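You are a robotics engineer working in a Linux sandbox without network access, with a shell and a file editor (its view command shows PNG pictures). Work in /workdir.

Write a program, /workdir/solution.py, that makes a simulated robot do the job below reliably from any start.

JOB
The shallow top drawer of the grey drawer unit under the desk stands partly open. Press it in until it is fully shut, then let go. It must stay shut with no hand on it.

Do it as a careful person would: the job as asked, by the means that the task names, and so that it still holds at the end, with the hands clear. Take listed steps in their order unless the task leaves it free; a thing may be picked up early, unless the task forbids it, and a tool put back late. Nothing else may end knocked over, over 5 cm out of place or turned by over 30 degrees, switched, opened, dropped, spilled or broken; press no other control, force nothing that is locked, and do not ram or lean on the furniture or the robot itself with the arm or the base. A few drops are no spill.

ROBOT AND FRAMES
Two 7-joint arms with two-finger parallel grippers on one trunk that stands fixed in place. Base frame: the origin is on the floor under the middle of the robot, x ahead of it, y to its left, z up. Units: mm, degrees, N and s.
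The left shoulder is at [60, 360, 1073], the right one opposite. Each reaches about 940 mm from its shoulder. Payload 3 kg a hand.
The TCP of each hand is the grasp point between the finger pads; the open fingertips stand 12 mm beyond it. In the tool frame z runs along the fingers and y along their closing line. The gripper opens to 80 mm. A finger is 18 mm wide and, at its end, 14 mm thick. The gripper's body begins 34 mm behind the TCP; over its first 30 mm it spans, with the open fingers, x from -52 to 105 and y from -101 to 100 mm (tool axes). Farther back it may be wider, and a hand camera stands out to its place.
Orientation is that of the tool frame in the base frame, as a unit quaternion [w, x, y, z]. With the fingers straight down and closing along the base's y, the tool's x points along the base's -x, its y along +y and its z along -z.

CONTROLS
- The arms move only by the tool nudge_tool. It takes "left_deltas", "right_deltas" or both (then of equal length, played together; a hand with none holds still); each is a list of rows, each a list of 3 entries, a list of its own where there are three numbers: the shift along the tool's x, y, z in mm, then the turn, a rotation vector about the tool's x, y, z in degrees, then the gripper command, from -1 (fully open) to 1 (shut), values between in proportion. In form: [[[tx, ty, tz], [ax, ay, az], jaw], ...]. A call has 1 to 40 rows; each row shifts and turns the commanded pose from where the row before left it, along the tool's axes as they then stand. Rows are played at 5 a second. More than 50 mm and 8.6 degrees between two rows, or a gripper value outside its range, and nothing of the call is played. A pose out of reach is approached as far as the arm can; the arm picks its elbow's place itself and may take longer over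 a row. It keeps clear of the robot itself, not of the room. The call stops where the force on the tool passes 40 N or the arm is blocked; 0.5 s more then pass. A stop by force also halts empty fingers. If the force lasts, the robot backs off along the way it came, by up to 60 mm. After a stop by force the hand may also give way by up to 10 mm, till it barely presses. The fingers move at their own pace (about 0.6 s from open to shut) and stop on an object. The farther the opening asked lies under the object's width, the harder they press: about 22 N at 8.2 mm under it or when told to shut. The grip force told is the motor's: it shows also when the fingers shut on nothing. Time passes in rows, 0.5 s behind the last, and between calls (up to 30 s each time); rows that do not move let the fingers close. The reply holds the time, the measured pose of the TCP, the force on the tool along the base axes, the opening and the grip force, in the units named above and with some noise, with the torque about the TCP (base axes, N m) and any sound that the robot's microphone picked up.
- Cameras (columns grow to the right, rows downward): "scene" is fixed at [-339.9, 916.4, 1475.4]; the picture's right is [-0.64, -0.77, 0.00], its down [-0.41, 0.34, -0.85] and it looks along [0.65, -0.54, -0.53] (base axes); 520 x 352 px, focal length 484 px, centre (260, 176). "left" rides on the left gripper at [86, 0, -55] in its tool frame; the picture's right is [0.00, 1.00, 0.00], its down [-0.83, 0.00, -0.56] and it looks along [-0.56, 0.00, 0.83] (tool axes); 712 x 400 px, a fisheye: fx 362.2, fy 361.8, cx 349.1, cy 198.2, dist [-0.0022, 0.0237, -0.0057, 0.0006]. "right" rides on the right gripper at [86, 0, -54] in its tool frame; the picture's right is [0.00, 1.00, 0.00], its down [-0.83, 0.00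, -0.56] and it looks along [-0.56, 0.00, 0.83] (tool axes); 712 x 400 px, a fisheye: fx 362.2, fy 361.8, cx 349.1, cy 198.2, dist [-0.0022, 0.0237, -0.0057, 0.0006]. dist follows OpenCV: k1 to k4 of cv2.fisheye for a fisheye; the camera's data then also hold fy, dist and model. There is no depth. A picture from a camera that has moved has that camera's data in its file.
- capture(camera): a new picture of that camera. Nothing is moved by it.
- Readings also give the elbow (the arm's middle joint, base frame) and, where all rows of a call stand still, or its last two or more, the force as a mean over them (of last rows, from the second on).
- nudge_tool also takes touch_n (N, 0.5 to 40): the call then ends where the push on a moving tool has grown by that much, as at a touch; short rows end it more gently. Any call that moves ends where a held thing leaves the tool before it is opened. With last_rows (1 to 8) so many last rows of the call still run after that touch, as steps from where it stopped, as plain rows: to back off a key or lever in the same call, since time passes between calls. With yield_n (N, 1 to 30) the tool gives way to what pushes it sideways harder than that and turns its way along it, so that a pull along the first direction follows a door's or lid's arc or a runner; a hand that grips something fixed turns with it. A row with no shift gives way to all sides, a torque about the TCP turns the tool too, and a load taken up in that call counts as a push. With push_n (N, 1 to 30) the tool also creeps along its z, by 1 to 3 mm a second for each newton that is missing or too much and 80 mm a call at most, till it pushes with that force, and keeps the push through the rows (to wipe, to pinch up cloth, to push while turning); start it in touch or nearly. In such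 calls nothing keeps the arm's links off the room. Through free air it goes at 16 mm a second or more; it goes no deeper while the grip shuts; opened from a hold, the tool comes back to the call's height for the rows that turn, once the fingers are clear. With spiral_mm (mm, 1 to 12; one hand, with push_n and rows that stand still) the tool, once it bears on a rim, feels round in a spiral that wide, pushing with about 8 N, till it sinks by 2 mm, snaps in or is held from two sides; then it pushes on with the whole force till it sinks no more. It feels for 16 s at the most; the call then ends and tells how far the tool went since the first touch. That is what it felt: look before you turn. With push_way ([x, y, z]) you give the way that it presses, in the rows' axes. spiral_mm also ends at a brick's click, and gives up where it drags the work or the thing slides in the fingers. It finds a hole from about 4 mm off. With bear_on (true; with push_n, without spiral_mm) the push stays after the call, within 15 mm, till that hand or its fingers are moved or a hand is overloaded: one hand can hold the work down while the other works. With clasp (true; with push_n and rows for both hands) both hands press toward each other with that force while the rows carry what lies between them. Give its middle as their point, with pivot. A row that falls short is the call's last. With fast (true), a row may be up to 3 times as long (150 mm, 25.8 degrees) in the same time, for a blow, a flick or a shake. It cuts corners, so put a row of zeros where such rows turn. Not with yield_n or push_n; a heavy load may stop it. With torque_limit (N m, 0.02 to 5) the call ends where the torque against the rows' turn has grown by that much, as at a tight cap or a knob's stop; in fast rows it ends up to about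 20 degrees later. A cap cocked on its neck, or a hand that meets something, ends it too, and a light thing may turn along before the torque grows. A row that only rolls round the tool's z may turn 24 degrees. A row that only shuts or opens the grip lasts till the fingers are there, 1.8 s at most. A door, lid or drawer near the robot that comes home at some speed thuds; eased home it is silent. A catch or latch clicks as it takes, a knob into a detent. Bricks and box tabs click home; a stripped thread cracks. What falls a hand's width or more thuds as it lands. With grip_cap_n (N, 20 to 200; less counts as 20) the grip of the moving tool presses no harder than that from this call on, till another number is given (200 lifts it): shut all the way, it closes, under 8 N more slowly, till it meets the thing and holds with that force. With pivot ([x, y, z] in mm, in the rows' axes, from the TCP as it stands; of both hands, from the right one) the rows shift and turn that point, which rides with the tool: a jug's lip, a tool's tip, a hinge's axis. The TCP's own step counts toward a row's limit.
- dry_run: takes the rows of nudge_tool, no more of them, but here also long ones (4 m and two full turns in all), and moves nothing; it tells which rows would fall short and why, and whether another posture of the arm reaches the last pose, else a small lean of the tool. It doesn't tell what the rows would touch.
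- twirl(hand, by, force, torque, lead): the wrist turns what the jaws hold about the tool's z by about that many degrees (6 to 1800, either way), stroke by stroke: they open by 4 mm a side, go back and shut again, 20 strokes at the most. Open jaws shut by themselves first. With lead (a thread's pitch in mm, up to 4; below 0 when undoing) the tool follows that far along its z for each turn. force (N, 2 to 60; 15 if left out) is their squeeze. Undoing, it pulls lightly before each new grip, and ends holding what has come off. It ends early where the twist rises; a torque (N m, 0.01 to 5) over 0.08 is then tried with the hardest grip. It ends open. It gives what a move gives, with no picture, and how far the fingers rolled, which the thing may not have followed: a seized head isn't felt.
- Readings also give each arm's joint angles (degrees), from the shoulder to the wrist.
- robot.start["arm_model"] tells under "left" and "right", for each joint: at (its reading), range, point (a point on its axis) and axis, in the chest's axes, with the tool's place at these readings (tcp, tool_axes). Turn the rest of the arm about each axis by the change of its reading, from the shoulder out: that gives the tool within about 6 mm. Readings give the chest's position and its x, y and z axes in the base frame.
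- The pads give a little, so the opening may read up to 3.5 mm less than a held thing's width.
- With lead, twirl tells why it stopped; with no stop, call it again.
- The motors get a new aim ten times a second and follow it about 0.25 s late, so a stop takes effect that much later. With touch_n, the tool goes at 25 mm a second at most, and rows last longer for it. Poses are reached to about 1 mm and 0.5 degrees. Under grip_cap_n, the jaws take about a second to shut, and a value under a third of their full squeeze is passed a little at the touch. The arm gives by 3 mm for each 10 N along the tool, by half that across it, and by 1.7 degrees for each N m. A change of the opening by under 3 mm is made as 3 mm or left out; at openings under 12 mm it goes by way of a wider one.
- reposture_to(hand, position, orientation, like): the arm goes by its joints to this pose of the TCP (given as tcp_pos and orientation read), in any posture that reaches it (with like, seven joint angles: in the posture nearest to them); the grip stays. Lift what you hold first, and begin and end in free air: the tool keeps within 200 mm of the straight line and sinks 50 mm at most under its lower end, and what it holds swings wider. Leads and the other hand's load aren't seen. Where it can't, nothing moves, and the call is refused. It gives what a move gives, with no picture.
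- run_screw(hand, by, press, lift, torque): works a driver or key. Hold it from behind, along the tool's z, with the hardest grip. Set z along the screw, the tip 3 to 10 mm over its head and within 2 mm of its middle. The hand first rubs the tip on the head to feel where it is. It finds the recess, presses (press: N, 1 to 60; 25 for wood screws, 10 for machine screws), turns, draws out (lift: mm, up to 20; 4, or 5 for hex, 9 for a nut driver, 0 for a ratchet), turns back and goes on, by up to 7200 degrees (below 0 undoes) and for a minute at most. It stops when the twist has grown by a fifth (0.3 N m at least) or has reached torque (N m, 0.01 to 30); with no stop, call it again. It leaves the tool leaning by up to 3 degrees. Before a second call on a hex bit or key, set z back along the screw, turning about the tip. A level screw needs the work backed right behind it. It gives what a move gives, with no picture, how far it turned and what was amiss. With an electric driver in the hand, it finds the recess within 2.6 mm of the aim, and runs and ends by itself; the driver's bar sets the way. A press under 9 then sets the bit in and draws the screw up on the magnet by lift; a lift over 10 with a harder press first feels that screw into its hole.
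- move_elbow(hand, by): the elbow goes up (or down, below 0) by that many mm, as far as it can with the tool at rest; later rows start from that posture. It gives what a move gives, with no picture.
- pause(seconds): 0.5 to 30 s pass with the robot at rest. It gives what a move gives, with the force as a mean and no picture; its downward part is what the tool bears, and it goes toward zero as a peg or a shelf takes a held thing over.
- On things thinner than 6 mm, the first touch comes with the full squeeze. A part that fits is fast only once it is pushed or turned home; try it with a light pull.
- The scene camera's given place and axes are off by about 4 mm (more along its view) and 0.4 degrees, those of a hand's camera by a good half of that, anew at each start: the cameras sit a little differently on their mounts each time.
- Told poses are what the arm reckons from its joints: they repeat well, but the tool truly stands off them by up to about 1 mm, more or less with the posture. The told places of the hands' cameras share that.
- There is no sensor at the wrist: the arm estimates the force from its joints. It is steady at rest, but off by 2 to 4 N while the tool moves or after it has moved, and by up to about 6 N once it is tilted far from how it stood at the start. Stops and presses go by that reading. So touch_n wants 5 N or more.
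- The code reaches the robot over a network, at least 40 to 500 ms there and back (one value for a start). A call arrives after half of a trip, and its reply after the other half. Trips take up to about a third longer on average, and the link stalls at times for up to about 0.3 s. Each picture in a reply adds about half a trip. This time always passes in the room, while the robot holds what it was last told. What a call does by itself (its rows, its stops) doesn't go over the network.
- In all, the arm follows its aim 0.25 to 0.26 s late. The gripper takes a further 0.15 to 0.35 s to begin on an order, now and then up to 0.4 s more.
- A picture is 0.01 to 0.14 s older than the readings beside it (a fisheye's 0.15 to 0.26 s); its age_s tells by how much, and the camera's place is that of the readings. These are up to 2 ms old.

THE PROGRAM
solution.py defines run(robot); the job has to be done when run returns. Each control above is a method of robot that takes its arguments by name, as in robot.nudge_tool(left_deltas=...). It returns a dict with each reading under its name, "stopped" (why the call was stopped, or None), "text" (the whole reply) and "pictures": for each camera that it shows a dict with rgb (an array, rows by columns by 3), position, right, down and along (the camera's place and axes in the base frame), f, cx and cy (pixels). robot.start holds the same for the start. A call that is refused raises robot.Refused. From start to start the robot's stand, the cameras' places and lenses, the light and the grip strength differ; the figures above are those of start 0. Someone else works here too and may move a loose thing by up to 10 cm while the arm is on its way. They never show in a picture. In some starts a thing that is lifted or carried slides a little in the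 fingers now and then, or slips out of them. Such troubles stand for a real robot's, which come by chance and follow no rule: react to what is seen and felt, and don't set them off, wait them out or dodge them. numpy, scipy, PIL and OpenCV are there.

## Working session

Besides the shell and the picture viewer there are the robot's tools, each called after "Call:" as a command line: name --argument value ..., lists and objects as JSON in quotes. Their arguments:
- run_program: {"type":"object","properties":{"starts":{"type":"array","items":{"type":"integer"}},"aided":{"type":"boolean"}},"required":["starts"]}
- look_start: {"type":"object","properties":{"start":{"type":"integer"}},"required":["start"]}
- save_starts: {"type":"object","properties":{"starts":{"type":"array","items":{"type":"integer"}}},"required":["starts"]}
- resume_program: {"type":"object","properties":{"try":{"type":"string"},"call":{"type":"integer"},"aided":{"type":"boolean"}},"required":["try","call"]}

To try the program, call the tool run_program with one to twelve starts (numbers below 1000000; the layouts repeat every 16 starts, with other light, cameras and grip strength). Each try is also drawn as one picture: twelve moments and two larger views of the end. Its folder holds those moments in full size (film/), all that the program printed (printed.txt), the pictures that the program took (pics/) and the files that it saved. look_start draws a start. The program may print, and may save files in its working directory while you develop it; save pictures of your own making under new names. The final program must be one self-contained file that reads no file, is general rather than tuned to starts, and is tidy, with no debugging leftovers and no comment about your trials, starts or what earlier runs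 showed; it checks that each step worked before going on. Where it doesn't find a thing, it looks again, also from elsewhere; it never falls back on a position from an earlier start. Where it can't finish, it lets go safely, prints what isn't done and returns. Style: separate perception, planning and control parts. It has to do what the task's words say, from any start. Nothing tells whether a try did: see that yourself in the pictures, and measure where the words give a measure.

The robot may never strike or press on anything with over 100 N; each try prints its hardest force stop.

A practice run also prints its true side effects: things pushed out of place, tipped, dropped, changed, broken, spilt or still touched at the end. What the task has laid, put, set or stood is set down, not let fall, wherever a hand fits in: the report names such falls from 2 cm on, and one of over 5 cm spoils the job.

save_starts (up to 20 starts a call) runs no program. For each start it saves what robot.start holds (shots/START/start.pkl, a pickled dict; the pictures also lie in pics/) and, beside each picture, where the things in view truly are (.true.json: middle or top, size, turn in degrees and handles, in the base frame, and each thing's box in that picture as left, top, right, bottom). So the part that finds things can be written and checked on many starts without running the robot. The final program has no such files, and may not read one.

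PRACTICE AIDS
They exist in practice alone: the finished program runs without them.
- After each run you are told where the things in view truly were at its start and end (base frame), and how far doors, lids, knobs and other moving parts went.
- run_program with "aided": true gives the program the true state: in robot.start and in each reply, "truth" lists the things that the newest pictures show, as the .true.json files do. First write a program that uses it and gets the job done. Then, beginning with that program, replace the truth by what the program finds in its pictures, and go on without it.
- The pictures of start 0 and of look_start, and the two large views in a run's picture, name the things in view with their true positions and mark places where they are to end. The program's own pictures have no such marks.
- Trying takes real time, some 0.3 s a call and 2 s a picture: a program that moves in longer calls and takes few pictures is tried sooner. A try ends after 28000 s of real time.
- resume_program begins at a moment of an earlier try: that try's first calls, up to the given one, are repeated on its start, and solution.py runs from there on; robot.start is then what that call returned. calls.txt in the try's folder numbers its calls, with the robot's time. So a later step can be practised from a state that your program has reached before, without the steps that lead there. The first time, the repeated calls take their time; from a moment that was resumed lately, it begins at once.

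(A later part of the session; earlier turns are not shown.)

View /workdir/pics/all_scene.png

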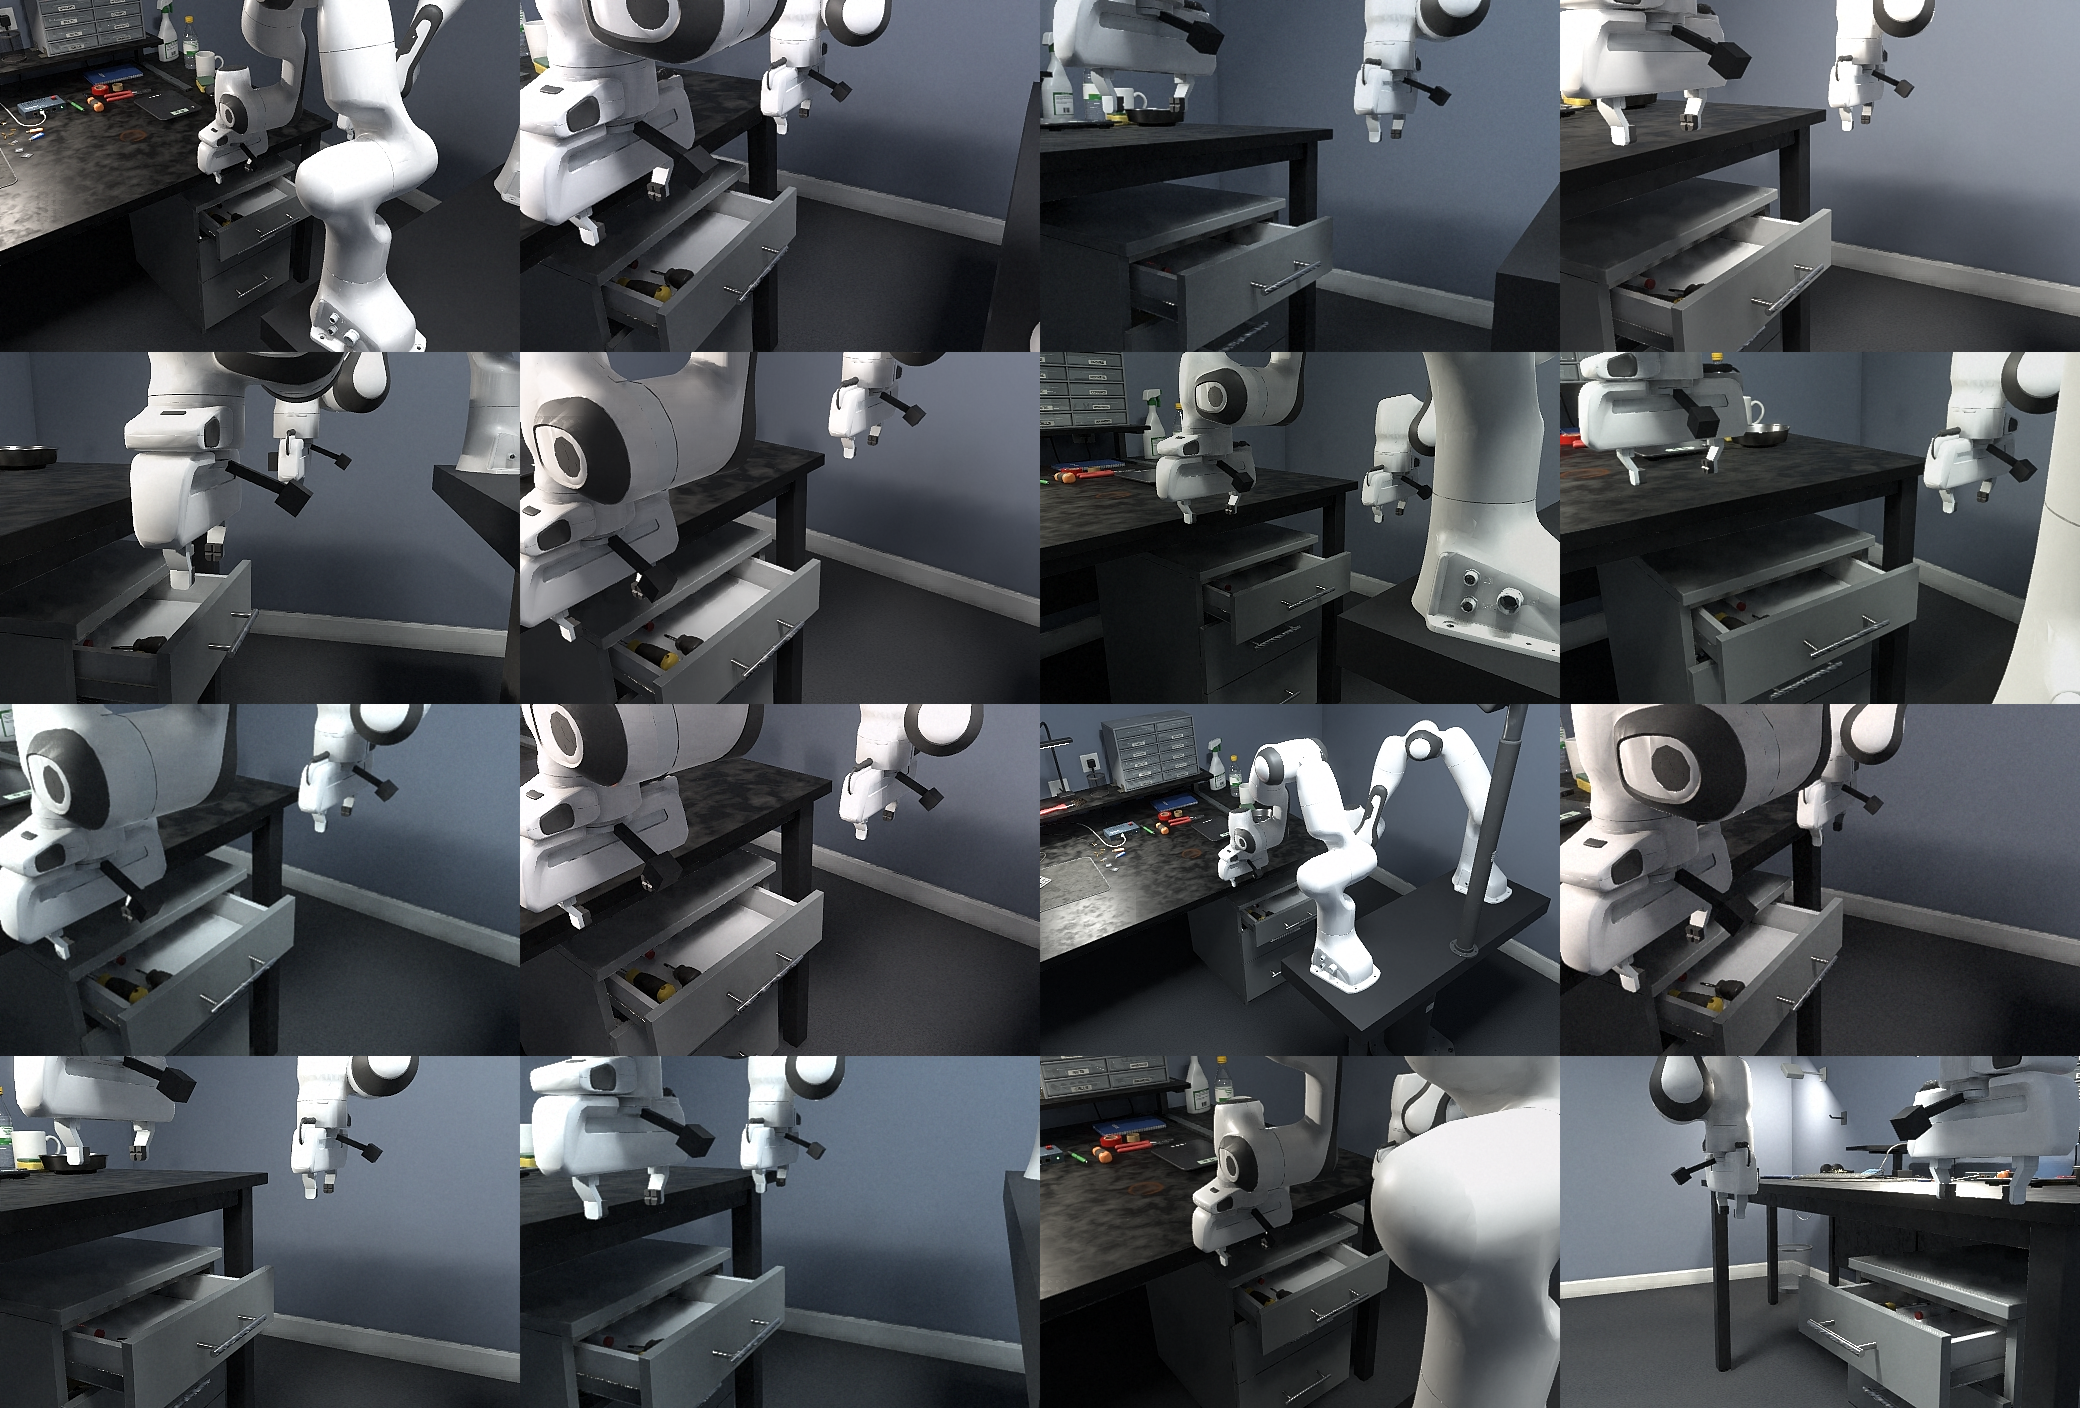

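View /workdir/pics/all_left.png

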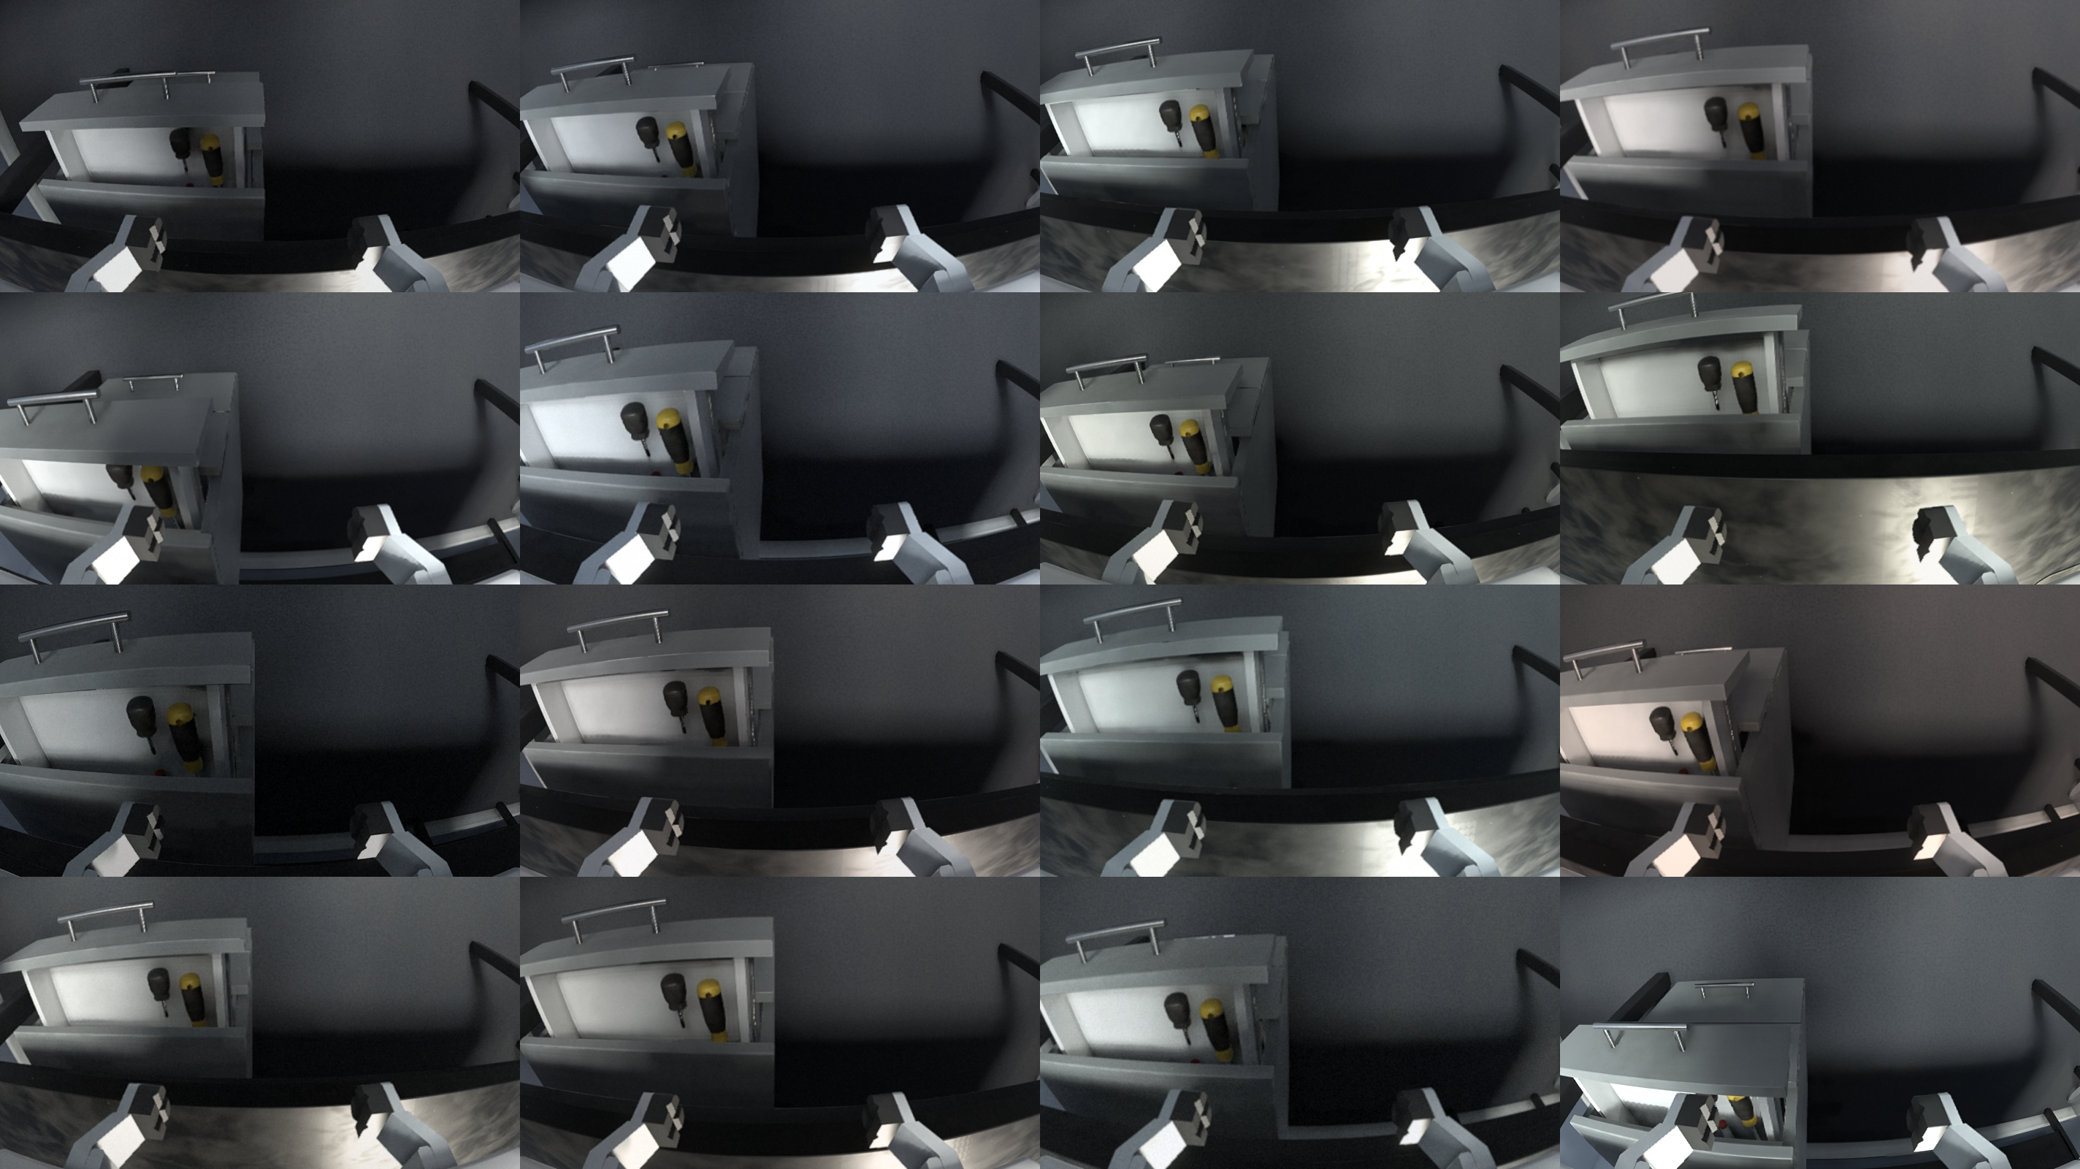

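View /workdir/pics/all_right.png

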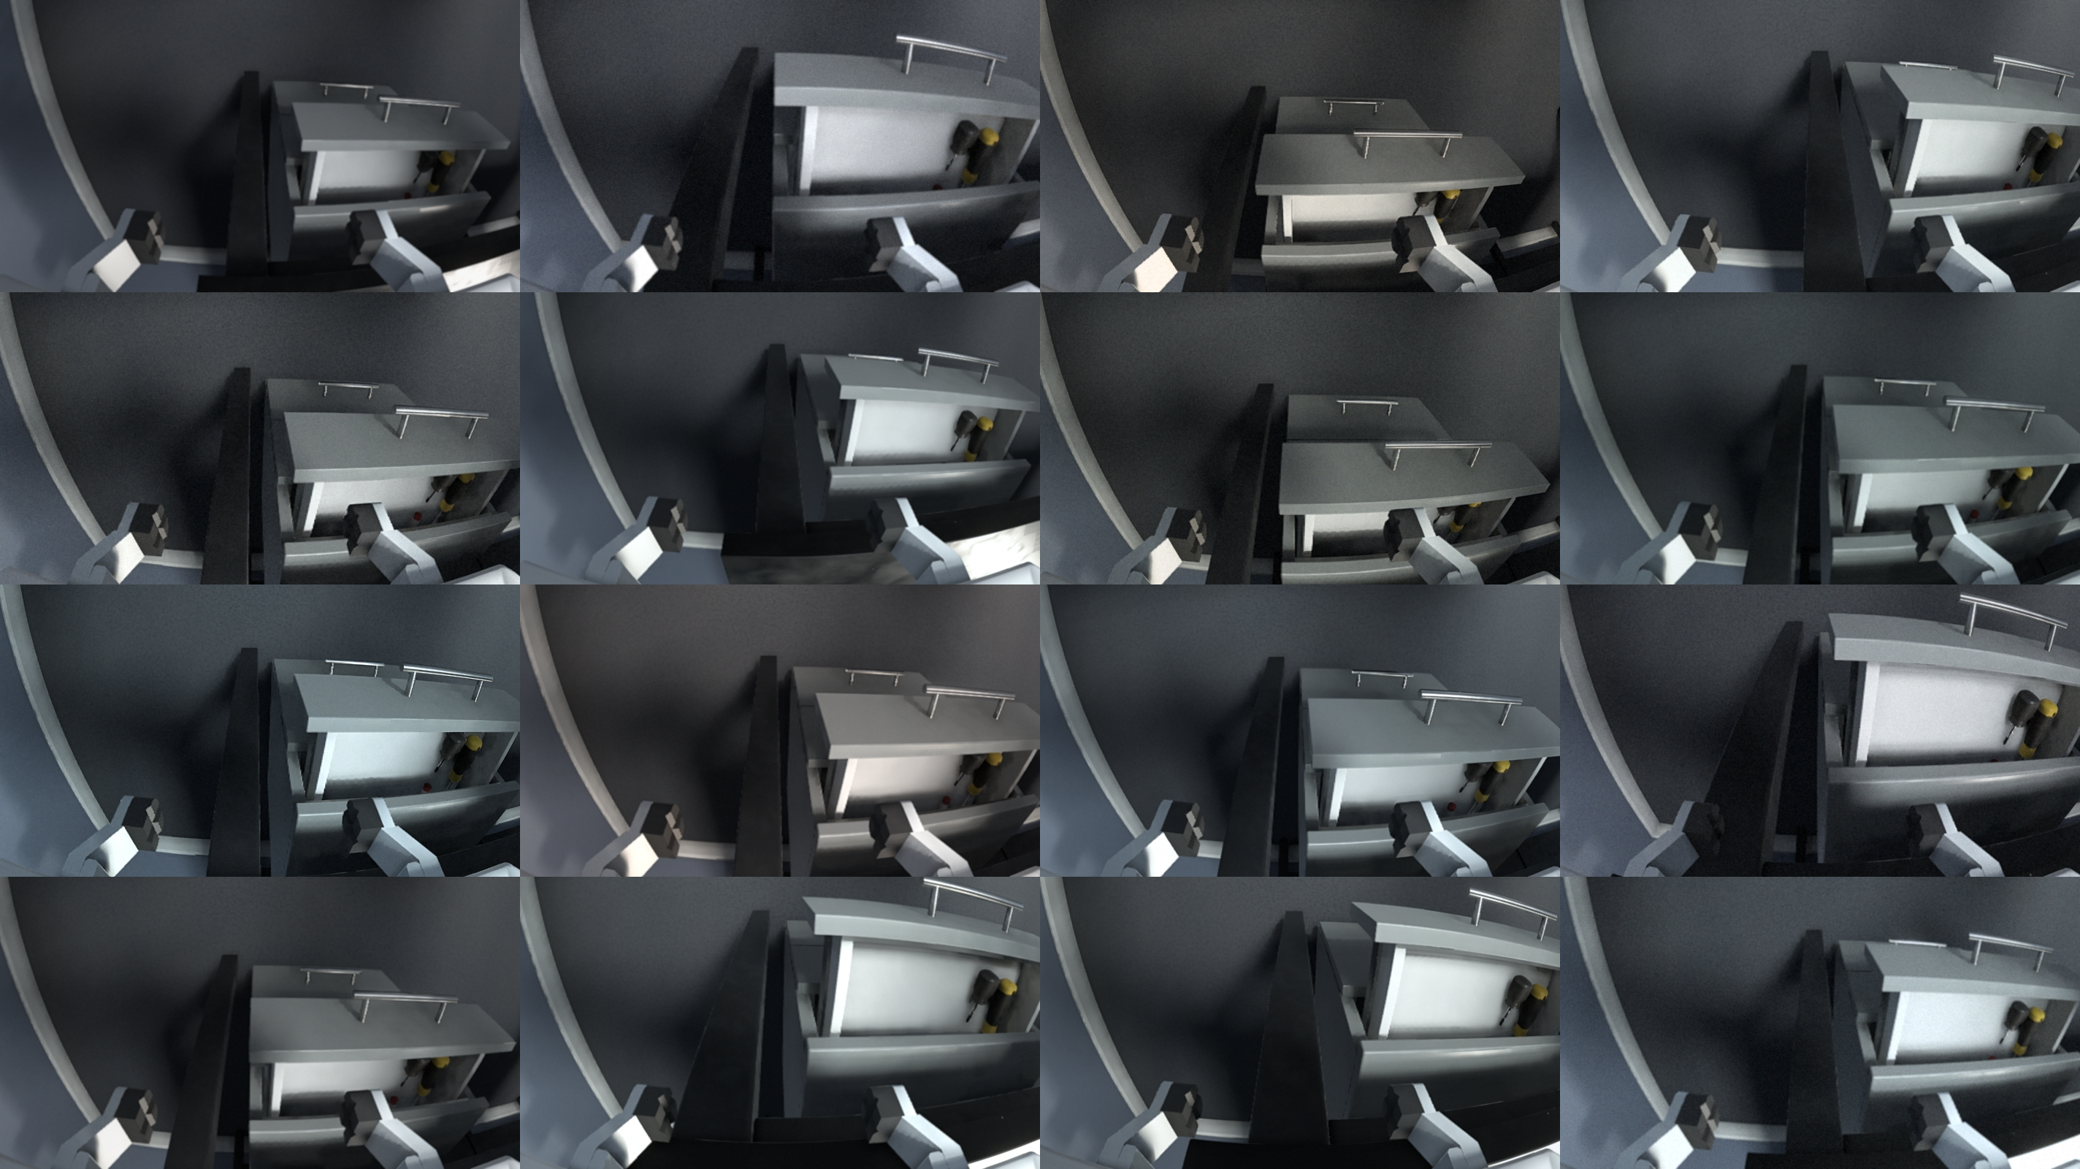

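```bash
cd /workdir; mkdir -p dev; cat > dev/common.py <<'E'
import pickle,json,numpy as np,cv2
from PIL import Image
from scipy.spatial.transform import Rotation as Rot
def load(s): return pickle.load(open(f'/workdir/shots/{s}/start.pkl','rb'))
def handle(s):
    for c in ('scene','left','right'):
        for t in json.load(open(f'/workdir/shots/{s}/pics/000_{c}.true.json'))['things']:
            if 'drawer' in t['name']: return np.array(t['handles'][0])
def project(p,P):
    P=np.asarray(P,float); d=P-np.asarray(p['position'])
    x=d@np.asarray(p['right']);y=d@np.asarray(p['down']);z=d@np.asarray(p['along'])
    if p.get('model')=='fisheye':
        r=np.hypot(x,y)+1e-9; th=np.arctan2(r,z);k=p['dist'];t2=th*th
        s=th*(1+t2*(k[0]+t2*(k[1]+t2*(k[2]+t2*k[3]))))/r
    else: s=1/z
    return np.stack([p['cx']+p['f']*x*s,p['cy']+p.get('fy',p['f'])*y*s],-1)
def ray(p,u,v):
    a=(u-p['cx'])/p['f'];b=(v-p['cy'])/p.get('fy',p['f'])
    if p.get('model')=='fisheye':
        td=np.hypot(a,b);th=td;k=p['dist']
        for _ in range(20):
            t2=th*th; th=td/(1+t2*(k[0]+t2*(k[1]+t2*(k[2]+t2*k[3]))))
        c=np.array([a/td*np.sin(th),b/td*np.sin(th),np.cos(th)])
    else: c=np.array([a,b,1.]);c/=np.linalg.norm(c)
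    return c[0]*np.asarray(p['right'])+c[1]*np.asarray(p['down'])+c[2]*np.asarray(p['along'])
def bright(rgb,g=0.55): return (255*(rgb/255.)**g).astype(np.uint8)
E
cat > dev/ortho.py <<'E'
import sys; sys.path.insert(0,'/workdir/dev')
from common import *
# evidence for lines along y, in the x-z section, relative to the handle
xs=np.arange(-60,300,1.);zs=np.arange(-520,300,1.)
X,Z=np.meshgrid(xs,zs)
acc=np.zeros_like(X);n=np.zeros_like(X)
for s in range(16):
    d=load(s);h=handle(s)
    for c,p in d['pictures'].items():
        g=np.log(cv2.GaussianBlur(p['rgb'].astype(np.float32).mean(2),(0,0),0.9)+8)
        m=np.hypot(cv2.Sobel(g,cv2.CV_32F,1,0),cv2.Sobel(g,cv2.CV_32F,0,1))/8
        m=m/(m+0.04)
        for y in (-150,-110,-30,0,30,110,150):
            uv=project(p,np.stack([X,np.full_like(X,y),Z],-1)+h).astype(np.float32)
            v=cv2.remap(m,uv[...,0],uv[...,1],cv2.INTER_LINEAR,borderValue=-100)
            acc+=np.where(v>=0,v,0);n+=v>=0
a=acc/np.maximum(n,1);a=np.clip((a-0.1)/0.5,0,1)
im=cv2.applyColorMap((a[::-1]*255).astype(np.uint8),cv2.COLORMAP_TURBO)
im=cv2.resize(im,None,fx=2,fy=2)
for x in range(-50,300,50): cv2.putText(im,f'|{x}',(int((x+60)*2)-2,12),0,0.4,(255,255,255))
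for z in range(-500,300,50): cv2.putText(im,f'_{z}',(0,int((299-z)*2)),0,0.4,(255,255,255))
cv2.imwrite('/workdir/pics/section.png',im)
from scipy.ndimage import maximum_filter
pk=(a==maximum_filter(a,11))&(a>0.35)
for i,j in zip(*np.nonzero(pk)): print(xs[j],zs[i],round(a[i,j],2))
E
python3 dev/ortho.py
```

```text
212.0 -520.0 0.36
292.0 -520.0 0.37
273.0 -518.0 0.54
222.0 -501.0 0.37
262.0 -491.0 0.53
239.0 -485.0 0.36
216.0 -484.0 0.37
198.0 -471.0 0.38
150.0 -459.0 0.81
191.0 -451.0 0.4
244.0 -447.0 0.49
299.0 -445.0 0.39
242.0 -439.0 0.49
121.0 -437.0 0.41
292.0 -426.0 0.38
236.0 -423.0 0.5
132.0 -402.0 0.7
227.0 -401.0 0.5
95.0 -400.0 0.37
298.0 -399.0 0.45
111.0 -398.0 0.43
274.0 -396.0 0.37
80.0 -380.0 0.39
202.0 -380.0 0.42
92.0 -379.0 0.39
122.0 -375.0 0.66
262.0 -370.0 0.35
197.0 -368.0 0.41
210.0 -362.0 0.46
89.0 -359.0 0.39
77.0 -358.0 0.4
256.0 -358.0 0.36
116.0 -349.0 0.71
55.0 -344.0 0.35
75.0 -344.0 0.39
189.0 -344.0 0.4
203.0 -343.0 0.46
265.0 -343.0 0.38
291.0 -340.0 0.43
114.0 -334.0 0.68
222.0 -333.0 0.35
199.0 -331.0 0.45
241.0 -331.0 0.36
284.0 -330.0 0.44
101.0 -325.0 0.66
50.0 -322.0 0.37
72.0 -320.0 0.38
277.0 -319.0 0.45
108.0 -318.0 0.67
98.0 -317.0 0.67
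168.0 -316.0 0.39
299.0 -314.0 0.36
233.0 -310.0 0.35
92.0 -303.0 0.67
245.0 -301.0 0.37
162.0 -297.0 0.4
226.0 -297.0 0.36
148.0 -293.0 0.44
32.0 -290.0 0.37
88.0 -289.0 0.66
101.0 -289.0 0.62
240.0 -288.0 0.38
256.0 -288.0 0.4
117.0 -285.0 0.38
68.0 -281.0 0.49
156.0 -280.0 0.39
186.0 -279.0 0.52
232.0 -277.0 0.39
292.0 -274.0 0.47
86.0 -271.0 0.68
248.0 -270.0 0.39
228.0 -269.0 0.39
30.0 -268.0 0.36
265.0 -268.0 0.37
129.0 -267.0 0.41
115.0 -263.0 0.37
139.0 -263.0 0.42
299.0 -261.0 0.44
221.0 -258.0 0.38
238.0 -257.0 0.4
39.0 -255.0 0.39
175.0 -255.0 0.54
55.0 -252.0 0.42
299.0 -250.0 0.45
205.0 -249.0 0.37
111.0 -246.0 0.39
79.0 -245.0 0.66
212.0 -244.0 0.39
286.0 -244.0 0.44
202.0 -243.0 0.38
52.0 -242.0 0.43
269.0 -242.0 0.42
36.0 -238.0 0.39
228.0 -237.0 0.41
131.0 -236.0 0.42
89.0 -235.0 0.55
242.0 -235.0 0.36
262.0 -232.0 0.42
25.0 -231.0 0.39
298.0 -224.0 0.47
112.0 -222.0 0.39
274.0 -222.0 0.46
200.0 -220.0 0.41
43.0 -219.0 0.42
23.0 -218.0 0.4
186.0 -217.0 0.37
251.0 -217.0 0.42
120.0 -215.0 0.4
71.0 -213.0 0.63
137.0 -210.0 0.45
56.0 -205.0 0.52
121.0 -200.0 0.41
178.0 -199.0 0.37
191.0 -199.0 0.41
20.0 -197.0 0.38
49.0 -197.0 0.54
30.0 -193.0 0.42
250.0 -192.0 0.42
68.0 -188.0 0.61
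113.0 -186.0 0.4
265.0 -185.0 0.48
169.0 -184.0 0.37
29.0 -183.0 0.43
46.0 -183.0 0.52
181.0 -183.0 0.4
88.0 -178.0 0.44
101.0 -178.0 0.47
167.0 -177.0 0.37
49.0 -172.0 0.51
60.0 -168.0 0.62
139.0 -168.0 0.51
108.0 -167.0 0.37
249.0 -167.0 0.43
295.0 -165.0 0.52
270.0 -164.0 0.48
158.0 -162.0 0.36
222.0 -161.0 0.4
84.0 -159.0 0.49
127.0 -157.0 0.49
170.0 -156.0 0.39
268.0 -156.0 0.48
42.0 -154.0 0.48
236.0 -153.0 0.44
279.0 -152.0 0.49
103.0 -151.0 0.4
210.0 -146.0 0.42
163.0 -145.0 0.39
246.0 -144.0 0.45
54.0 -138.0 0.68
298.0 -136.0 0.67
126.0 -135.0 0.47
25.0 -134.0 0.55
265.0 -133.0 0.48
236.0 -132.0 0.46
218.0 -131.0 0.43
249.0 -130.0 0.46
50.0 -123.0 0.7
91.0 -120.0 0.51
110.0 -119.0 0.45
118.0 -116.0 0.42
147.0 -116.0 0.42
217.0 -116.0 0.49
235.0 -115.0 0.5
20.0 -114.0 0.59
295.0 -111.0 0.77
175.0 -107.0 0.47
225.0 -106.0 0.5
105.0 -104.0 0.43
271.0 -99.0 0.75
298.0 -99.0 0.78
284.0 -97.0 0.78
212.0 -96.0 0.52
102.0 -94.0 0.42
83.0 -93.0 0.47
133.0 -91.0 0.43
16.0 -89.0 0.63
291.0 -88.0 0.78
200.0 -86.0 0.51
157.0 -84.0 0.46
41.0 -83.0 0.84
209.0 -79.0 0.49
14.0 -78.0 0.66
110.0 -77.0 0.36
280.0 -75.0 0.79
187.0 -71.0 0.49
94.0 -69.0 0.39
172.0 -69.0 0.49
91.0 -62.0 0.38
7.0 -61.0 0.7
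37.0 -57.0 1.0
36.0 -56.0 1.0
37.0 -56.0 1.0
132.0 -56.0 0.43
160.0 -56.0 0.5
35.0 -55.0 1.0
36.0 -55.0 1.0
37.0 -55.0 1.0
35.0 -54.0 1.0
36.0 -54.0 1.0
37.0 -54.0 1.0
35.0 -53.0 1.0
36.0 -53.0 1.0
274.0 -53.0 0.8
34.0 -52.0 1.0
35.0 -52.0 1.0
36.0 -52.0 1.0
34.0 -51.0 1.0
35.0 -51.0 1.0
34.0 -50.0 1.0
154.0 -47.0 0.5
298.0 -47.0 0.72
67.0 -46.0 0.36
102.0 -43.0 0.38
231.0 -40.0 0.99
290.0 -39.0 0.72
257.0 -36.0 0.8
-23.0 -25.0 0.37
273.0 -25.0 0.72
-41.0 -24.0 0.35
6.0 -24.0 0.82
289.0 -23.0 0.75
212.0 -21.0 1.0
213.0 -21.0 1.0
206.0 -20.0 1.0
209.0 -20.0 1.0
210.0 -20.0 1.0
211.0 -20.0 1.0
212.0 -20.0 1.0
213.0 -20.0 1.0
215.0 -20.0 1.0
216.0 -20.0 1.0
205.0 -19.0 1.0
206.0 -19.0 1.0
207.0 -19.0 1.0
208.0 -19.0 1.0
209.0 -19.0 1.0
210.0 -19.0 1.0
211.0 -19.0 1.0
212.0 -19.0 1.0
213.0 -19.0 1.0
214.0 -19.0 1.0
215.0 -19.0 1.0
204.0 -18.0 1.0
205.0 -18.0 1.0
206.0 -18.0 1.0
207.0 -18.0 1.0
208.0 -18.0 1.0
209.0 -18.0 1.0
210.0 -18.0 1.0
211.0 -18.0 1.0
214.0 -18.0 1.0
203.0 -17.0 1.0
204.0 -17.0 1.0
205.0 -17.0 1.0
206.0 -17.0 1.0
207.0 -17.0 1.0
208.0 -17.0 1.0
209.0 -17.0 1.0
133.0 -16.0 0.43
155.0 -16.0 0.42
201.0 -16.0 1.0
202.0 -16.0 1.0
203.0 -16.0 1.0
204.0 -16.0 1.0
205.0 -16.0 1.0
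206.0 -16.0 1.0
207.0 -16.0 1.0
122.0 -15.0 0.45
200.0 -15.0 1.0
201.0 -15.0 1.0
202.0 -15.0 1.0
203.0 -15.0 1.0
204.0 -15.0 1.0
205.0 -15.0 1.0
206.0 -15.0 1.0
-45.0 -14.0 0.37
199.0 -14.0 1.0
200.0 -14.0 1.0
201.0 -14.0 1.0
202.0 -14.0 1.0
203.0 -14.0 1.0
204.0 -14.0 1.0
197.0 -13.0 1.0
198.0 -13.0 1.0
199.0 -13.0 1.0
200.0 -13.0 1.0
201.0 -13.0 1.0
202.0 -13.0 1.0
203.0 -13.0 1.0
196.0 -12.0 1.0
197.0 -12.0 1.0
198.0 -12.0 1.0
199.0 -12.0 1.0
200.0 -12.0 1.0
201.0 -12.0 1.0
202.0 -12.0 1.0
195.0 -11.0 1.0
196.0 -11.0 1.0
197.0 -11.0 1.0
198.0 -11.0 1.0
199.0 -11.0 1.0
200.0 -11.0 1.0
201.0 -11.0 1.0
194.0 -10.0 1.0
195.0 -10.0 1.0
196.0 -10.0 1.0
197.0 -10.0 1.0
198.0 -10.0 1.0
199.0 -10.0 1.0
200.0 -10.0 1.0
201.0 -10.0 1.0
-23.0 -9.0 0.41
4.0 -9.0 0.76
193.0 -9.0 1.0
194.0 -9.0 1.0
195.0 -9.0 1.0
196.0 -9.0 1.0
197.0 -9.0 1.0
198.0 -9.0 1.0
199.0 -9.0 1.0
200.0 -9.0 1.0
193.0 -8.0 1.0
194.0 -8.0 1.0
195.0 -8.0 1.0
196.0 -8.0 1.0
197.0 -8.0 1.0
198.0 -8.0 1.0
199.0 -8.0 1.0
200.0 -8.0 1.0
139.0 -7.0 0.46
192.0 -7.0 1.0
193.0 -7.0 1.0
194.0 -7.0 1.0
195.0 -7.0 1.0
196.0 -7.0 1.0
197.0 -7.0 1.0
198.0 -7.0 1.0
199.0 -7.0 1.0
191.0 -6.0 1.0
192.0 -6.0 1.0
193.0 -6.0 1.0
194.0 -6.0 1.0
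195.0 -6.0 1.0
196.0 -6.0 1.0
197.0 -6.0 1.0
198.0 -6.0 1.0
261.0 -6.0 0.73
-30.0 -5.0 0.4
191.0 -5.0 1.0
192.0 -5.0 1.0
193.0 -5.0 1.0
194.0 -5.0 1.0
195.0 -5.0 1.0
196.0 -5.0 1.0
197.0 -5.0 1.0
190.0 -4.0 1.0
191.0 -4.0 1.0
192.0 -4.0 1.0
193.0 -4.0 1.0
194.0 -4.0 1.0
195.0 -4.0 1.0
196.0 -4.0 1.0
190.0 -3.0 1.0
191.0 -3.0 1.0
192.0 -3.0 1.0
193.0 -3.0 1.0
194.0 -3.0 1.0
195.0 -3.0 1.0
226.0 -3.0 0.81
189.0 -2.0 1.0
190.0 -2.0 1.0
191.0 -2.0 1.0
192.0 -2.0 1.0
193.0 -2.0 1.0
194.0 -2.0 1.0
195.0 -2.0 1.0
189.0 -1.0 1.0
190.0 -1.0 1.0
191.0 -1.0 1.0
192.0 -1.0 1.0
193.0 -1.0 1.0
194.0 -1.0 1.0
272.0 -1.0 0.75
189.0 0.0 1.0
190.0 0.0 1.0
191.0 0.0 1.0
192.0 0.0 1.0
193.0 0.0 1.0
85.0 1.0 0.54
189.0 1.0 1.0
190.0 1.0 1.0
191.0 1.0 1.0
192.0 1.0 1.0
286.0 1.0 0.76
-40.0 2.0 0.4
189.0 2.0 1.0
190.0 2.0 1.0
237.0 10.0 0.74
252.0 14.0 0.73
-58.0 16.0 0.4
229.0 16.0 0.75
74.0 18.0 0.5
-36.0 25.0 0.47
251.0 27.0 0.8
91.0 30.0 0.52
183.0 31.0 0.85
299.0 31.0 0.65
-47.0 36.0 0.46
235.0 45.0 0.8
-57.0 47.0 0.45
-35.0 48.0 0.47
168.0 49.0 1.0
-28.0 50.0 0.47
167.0 50.0 1.0
278.0 50.0 0.65
166.0 51.0 1.0
167.0 51.0 1.0
165.0 52.0 1.0
166.0 52.0 1.0
164.0 53.0 1.0
165.0 53.0 1.0
187.0 53.0 0.63
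162.0 54.0 1.0
163.0 54.0 1.0
164.0 54.0 1.0
229.0 54.0 0.83
-42.0 55.0 0.47
161.0 55.0 1.0
162.0 55.0 1.0
163.0 55.0 1.0
160.0 56.0 1.0
161.0 56.0 1.0
162.0 56.0 1.0
160.0 57.0 1.0
161.0 57.0 1.0
159.0 58.0 1.0
160.0 58.0 1.0
158.0 59.0 1.0
159.0 59.0 1.0
157.0 60.0 1.0
36.0 61.0 0.72
54.0 61.0 0.92
156.0 61.0 1.0
-46.0 63.0 0.45
299.0 63.0 0.63
214.0 66.0 0.84
292.0 68.0 0.63
148.0 70.0 1.0
103.0 72.0 0.77
137.0 72.0 1.0
137.0 73.0 1.0
61.0 74.0 0.63
279.0 76.0 0.64
290.0 77.0 0.62
-5.0 78.0 0.4
-13.0 81.0 0.39
8.0 81.0 0.53
130.0 81.0 0.98
27.0 82.0 0.65
49.0 82.0 0.65
58.0 82.0 0.65
89.0 82.0 0.77
298.0 82.0 0.62
-60.0 83.0 0.42
269.0 83.0 0.65
190.0 85.0 0.88
-48.0 88.0 0.36
13.0 88.0 0.56
154.0 88.0 0.82
-11.0 93.0 0.48
24.0 93.0 0.64
178.0 93.0 0.89
-46.0 94.0 0.36
76.0 94.0 0.7
216.0 95.0 0.52
280.0 96.0 0.61
249.0 97.0 0.68
299.0 98.0 0.64
3.0 100.0 0.63
17.0 100.0 0.65
58.0 101.0 0.66
-59.0 105.0 0.37
-45.0 106.0 0.35
-4.0 107.0 0.63
75.0 107.0 0.73
161.0 107.0 0.83
10.0 109.0 0.61
137.0 110.0 0.8
225.0 110.0 0.71
263.0 111.0 0.66
112.0 112.0 0.84
26.0 115.0 0.56
240.0 115.0 0.61
55.0 116.0 0.73
299.0 118.0 0.62
-19.0 122.0 0.61
-2.0 122.0 0.61
42.0 122.0 0.72
54.0 122.0 0.73
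88.0 122.0 0.77
211.0 123.0 0.73
176.0 124.0 0.59
114.0 125.0 0.75
-9.0 126.0 0.6
299.0 126.0 0.65
98.0 127.0 0.82
205.0 128.0 0.72
41.0 129.0 0.73
-43.0 131.0 0.45
-60.0 133.0 0.42
226.0 133.0 0.63
298.0 133.0 0.65
249.0 134.0 0.7
194.0 135.0 0.74
291.0 137.0 0.65
55.0 138.0 0.7
87.0 138.0 0.83
71.0 139.0 0.82
159.0 142.0 0.58
112.0 144.0 0.74
219.0 145.0 0.67
174.0 146.0 0.7
-60.0 147.0 0.48
37.0 147.0 0.7
92.0 147.0 0.77
256.0 147.0 0.65
-42.0 148.0 0.54
-25.0 148.0 0.63
-6.0 148.0 0.62
10.0 149.0 0.64
242.0 149.0 0.64
299.0 150.0 0.53
225.0 152.0 0.66
28.0 153.0 0.72
108.0 153.0 0.73
162.0 157.0 0.75
214.0 157.0 0.66
-10.0 158.0 0.6
50.0 158.0 0.81
279.0 158.0 0.57
-52.0 159.0 0.51
177.0 160.0 0.69
264.0 161.0 0.58
-23.0 162.0 0.59
-58.0 164.0 0.51
79.0 164.0 0.73
91.0 164.0 0.79
-42.0 165.0 0.61
22.0 168.0 0.7
246.0 168.0 0.63
201.0 169.0 0.66
32.0 173.0 0.69
-4.0 174.0 0.68
71.0 175.0 0.74
135.0 175.0 0.9
226.0 175.0 0.64
190.0 176.0 0.65
104.0 177.0 0.63
47.0 178.0 0.73
211.0 178.0 0.66
-24.0 179.0 0.62
10.0 179.0 0.66
-41.0 181.0 0.55
21.0 182.0 0.68
200.0 184.0 0.68
-60.0 185.0 0.57
299.0 185.0 0.76
72.0 187.0 0.71
174.0 187.0 0.68
-26.0 188.0 0.64
36.0 188.0 0.74
58.0 189.0 0.77
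185.0 189.0 0.69
-40.0 190.0 0.56
-4.0 190.0 0.65
86.0 190.0 0.71
93.0 190.0 0.71
-51.0 191.0 0.53
7.0 192.0 0.67
166.0 192.0 0.68
224.0 194.0 0.62
258.0 194.0 0.68
67.0 195.0 0.73
211.0 196.0 0.63
-17.0 197.0 0.63
83.0 197.0 0.71
205.0 197.0 0.64
-57.0 199.0 0.53
123.0 199.0 0.63
174.0 199.0 0.7
-45.0 201.0 0.59
99.0 201.0 0.72
70.0 202.0 0.71
106.0 202.0 0.74
-27.0 203.0 0.68
-4.0 204.0 0.65
160.0 204.0 0.75
-38.0 205.0 0.57
222.0 206.0 0.66
53.0 207.0 0.77
-60.0 209.0 0.52
44.0 209.0 0.79
205.0 209.0 0.69
9.0 210.0 0.69
85.0 210.0 0.78
292.0 212.0 0.78
188.0 215.0 0.7
244.0 217.0 0.79
278.0 217.0 0.78
30.0 218.0 0.78
72.0 219.0 0.78
170.0 219.0 0.75
23.0 220.0 0.78
130.0 220.0 0.8
81.0 221.0 0.77
225.0 222.0 0.77
-23.0 223.0 0.64
12.0 223.0 0.77
-43.0 224.0 0.58
201.0 224.0 0.75
211.0 224.0 0.77
-52.0 227.0 0.62
186.0 227.0 0.72
-24.0 229.0 0.63
74.0 230.0 0.76
126.0 230.0 0.87
226.0 231.0 0.64
260.0 231.0 0.64
-60.0 232.0 0.6
109.0 232.0 0.97
20.0 235.0 0.76
-5.0 236.0 0.81
9.0 236.0 0.78
48.0 236.0 0.84
295.0 236.0 0.68
28.0 237.0 0.76
203.0 239.0 0.72
264.0 239.0 0.65
95.0 240.0 0.95
-60.0 241.0 0.63
-41.0 241.0 0.7
-26.0 242.0 0.75
252.0 242.0 0.66
236.0 244.0 0.7
84.0 246.0 0.94
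-8.0 247.0 0.75
142.0 247.0 0.66
-35.0 248.0 0.74
298.0 248.0 0.77
-60.0 249.0 0.74
217.0 251.0 0.74
26.0 252.0 0.85
194.0 252.0 0.71
292.0 252.0 0.77
262.0 253.0 0.69
-44.0 254.0 0.7
-22.0 254.0 0.78
-1.0 254.0 0.74
120.0 254.0 0.74
143.0 254.0 0.66
167.0 254.0 0.78
174.0 254.0 0.78
37.0 256.0 0.86
109.0 256.0 0.72
231.0 256.0 0.74
-11.0 257.0 0.72
268.0 257.0 0.69
222.0 258.0 0.76
-31.0 260.0 0.78
59.0 260.0 0.82
294.0 260.0 0.72
15.0 261.0 0.82
254.0 261.0 0.72
202.0 262.0 0.76
287.0 263.0 0.72
89.0 265.0 0.69
-58.0 266.0 0.67
102.0 266.0 0.7
5.0 269.0 0.84
141.0 269.0 0.76
-44.0 270.0 0.68
-3.0 272.0 0.8
41.0 272.0 0.8
114.0 272.0 0.68
132.0 273.0 0.76
-60.0 274.0 0.62
84.0 274.0 0.68
203.0 274.0 0.67
169.0 276.0 0.68
154.0 277.0 0.67
293.0 278.0 0.83
-45.0 279.0 0.67
-26.0 279.0 0.66
100.0 280.0 0.68
259.0 280.0 0.79
-51.0 281.0 0.66
119.0 281.0 0.7
189.0 282.0 0.69
79.0 283.0 0.69
207.0 283.0 0.68
274.0 283.0 0.8
69.0 284.0 0.64
108.0 284.0 0.69
22.0 285.0 0.72
261.0 286.0 0.8
230.0 288.0 0.73
98.0 290.0 0.72
163.0 292.0 0.61
-44.0 293.0 0.59
8.0 294.0 0.74
123.0 294.0 0.63
205.0 294.0 0.66
-34.0 295.0 0.66
37.0 296.0 0.68
156.0 296.0 0.61
175.0 296.0 0.61
18.0 297.0 0.7
59.0 297.0 0.67
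79.0 297.0 0.73
190.0 297.0 0.6
298.0 299.0 0.63
```

View /workdir/pics/section.png

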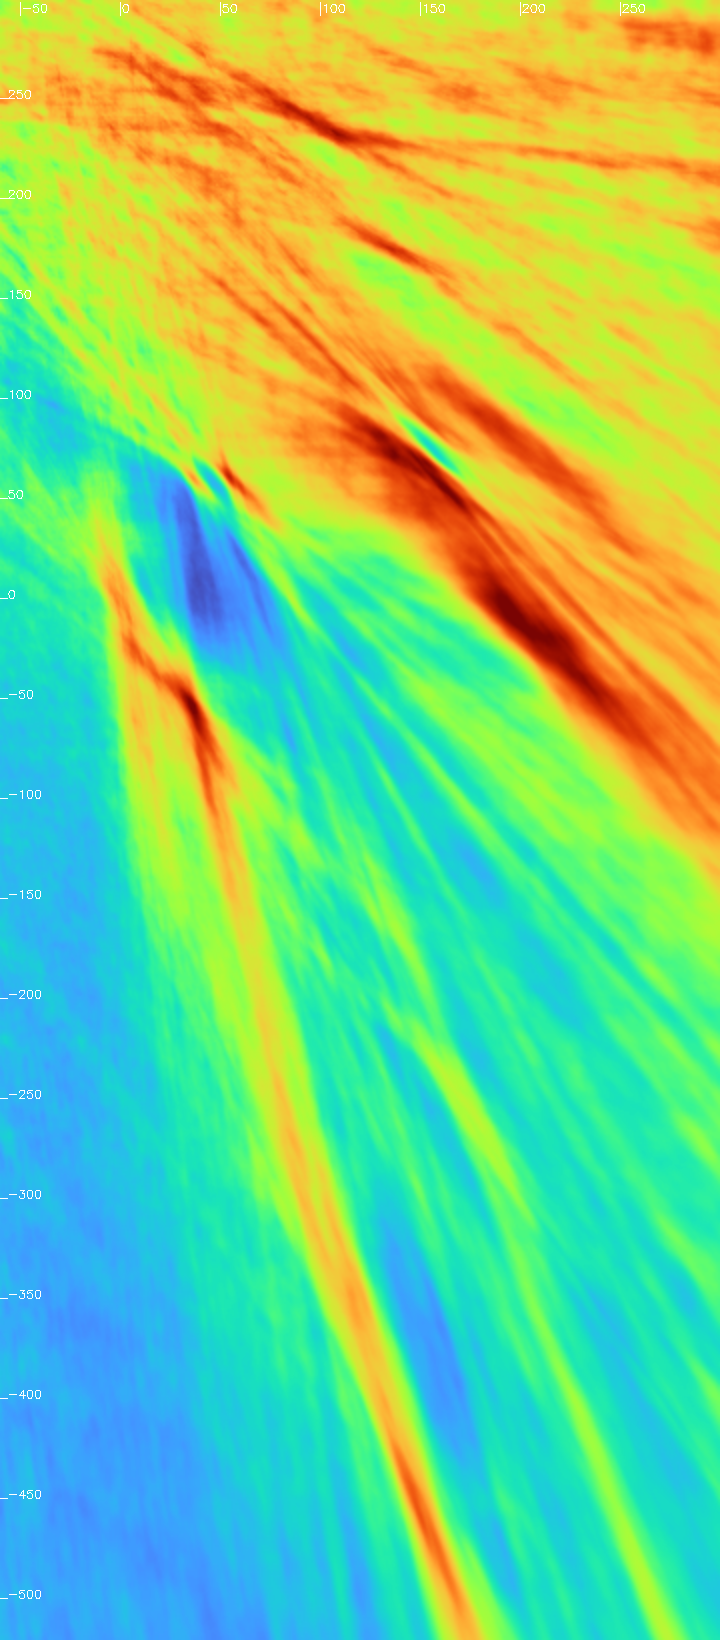

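```bash
cd /workdir; cat > dev/kin.py <<'E'
import sys; sys.path.insert(0,'/workdir/dev')
from common import *
from scipy.optimize import least_squares
def fk(m,q):
    R=np.eye(3);t=np.zeros(3);pts=[]
    for i in range(7):
        p=np.array(m['point'][i]);a=np.array(m['axis'][i]);pts.append(R@p+t)
        r=Rot.from_rotvec(a/np.linalg.norm(a)*np.radians(q[i]-m['at'][i])).as_matrix()
        t=t+R@(p-r@p);R=R@r
    o=np.array([0,0,1073.])
    return R@np.array(m['tcp'])+t+o,R@np.array(m['tool_axes']).T,np.array(pts)+o
def tool(th,yaw=0):
    th=np.radians(th)
    return Rot.from_euler('z',yaw,degrees=True).as_matrix()@np.array([[-np.cos(th),0,-np.sin(th)],[0,1,0],[np.sin(th),0,-np.cos(th)]]).T
def ik(m,p,R,q0):
    lo,hi=np.array(m['range']).T
    def f(q):
        a,b,_=fk(m,q);return np.r_[a-p,300*Rot.from_matrix(R.T@b).as_rotvec(),0.02*(q-q0)]
    r=least_squares(f,np.clip(q0,lo+3.1,hi-3.1),bounds=(lo+3,hi-3));return r.x,np.linalg.norm(r.fun[:6])
if __name__=='__main__':
    d=load(0);np.set_printoptions(precision=0,suppress=True)
    for hand,y in (('left',190),('right',-30)):
        m=d['arm_model'][hand]
        for th in (50,60,75):
            q=np.array(m['at'])
            for x in (430,540,710):
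                q,e=ik(m,np.array([x,y,520.]),tool(th),q)
                print(hand,th,x,q,round(e,1),'elbow',fk(m,q)[2][3],'wrist',fk(m,q)[2][5])
E
python3 dev/kin.py
```

```text
left 50 430 [ 97.  96. -28. 125.  36. -30.  71.] 57.6 elbow [ 58.  51. 967.] wrist [248. 215. 665.]
left 50 540 [ 75.  96. -32. 110.  28. -30.  58.] 54.9 elbow [181.  74. 971.] wrist [361. 213. 650.]
left 50 710 [ 35.  96. -18.  75.  26. -30.  16.] 21.0 elbow [325. 204. 962.] wrist [503. 210. 612.]
left 60 430 [101.  96. -25. 124.  53. -30.  60.] 79.0 elbow [ 35.  52. 966.] wrist [222. 202. 654.]
left 60 540 [ 79.  96. -31. 110.  43. -30.  49.] 83.0 elbow [160.  67. 970.] wrist [340. 192. 644.]
left 60 710 [ 41.  96. -23.  77.  32. -30.  19.] 64.0 elbow [312. 182. 965.] wrist [503. 201. 622.]
left 75 430 [107.  96. -24. 124.  72. -30.  49.] 125.0 elbow [  3.  57. 965.] wrist [197. 187. 649.]
left 75 540 [ 86.  96. -31. 111.  59. -30.  41.] 134.5 elbow [126.  57. 970.] wrist [320. 170. 647.]
left 75 710 [ 50.  96. -30.  80.  42. -30.  21.] 128.5 elbow [290. 153. 969.] wrist [499. 184. 638.]
right 50 430 [ 93.  96. -22. 101.  67. -30.  32.] 4.3 elbow [ 76. -53. 964.] wrist [224. -76. 601.]
right 50 540 [ 73.  96. -22.  88.  60. -30.  19.] 10.4 elbow [178. -76. 964.] wrist [329. -59. 602.]
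right 50 710 [ 46.  96. -13.  65.  51. -24.  -5.] 51.1 elbow [ 286. -153.  960.] wrist [479. -55. 632.]
right 60 430 [ 98.  96. -24. 102.  76. -30.  27.] 43.3 elbow [ 52. -52. 965.] wrist [213. -66. 607.]
right 60 540 [ 79.  96. -26.  91.  65. -30.  21.] 50.1 elbow [152. -65. 966.] wrist [322. -59. 612.]
right 60 710 [ 48.  96. -15.  67.  50. -30.  -1.] 73.8 elbow [ 281. -147.  961.] wrist [471. -61. 628.]
right 75 430 [124.  96. -45. 121.  -0.   2. 116.] 128.1 elbow [-62. -71. 982.] wrist [244. -54. 737.]
right 75 540 [101.  96. -51. 106. -15.   1. 116.] 143.0 elbow [ 62. -45. 988.] wrist [371. -37. 746.]
right 75 710 [  -2.   96.   44.   72. -161.   60.  116.] 104.2 elbow [ 370. -313.  981.] wrist [547. -83. 716.]
```

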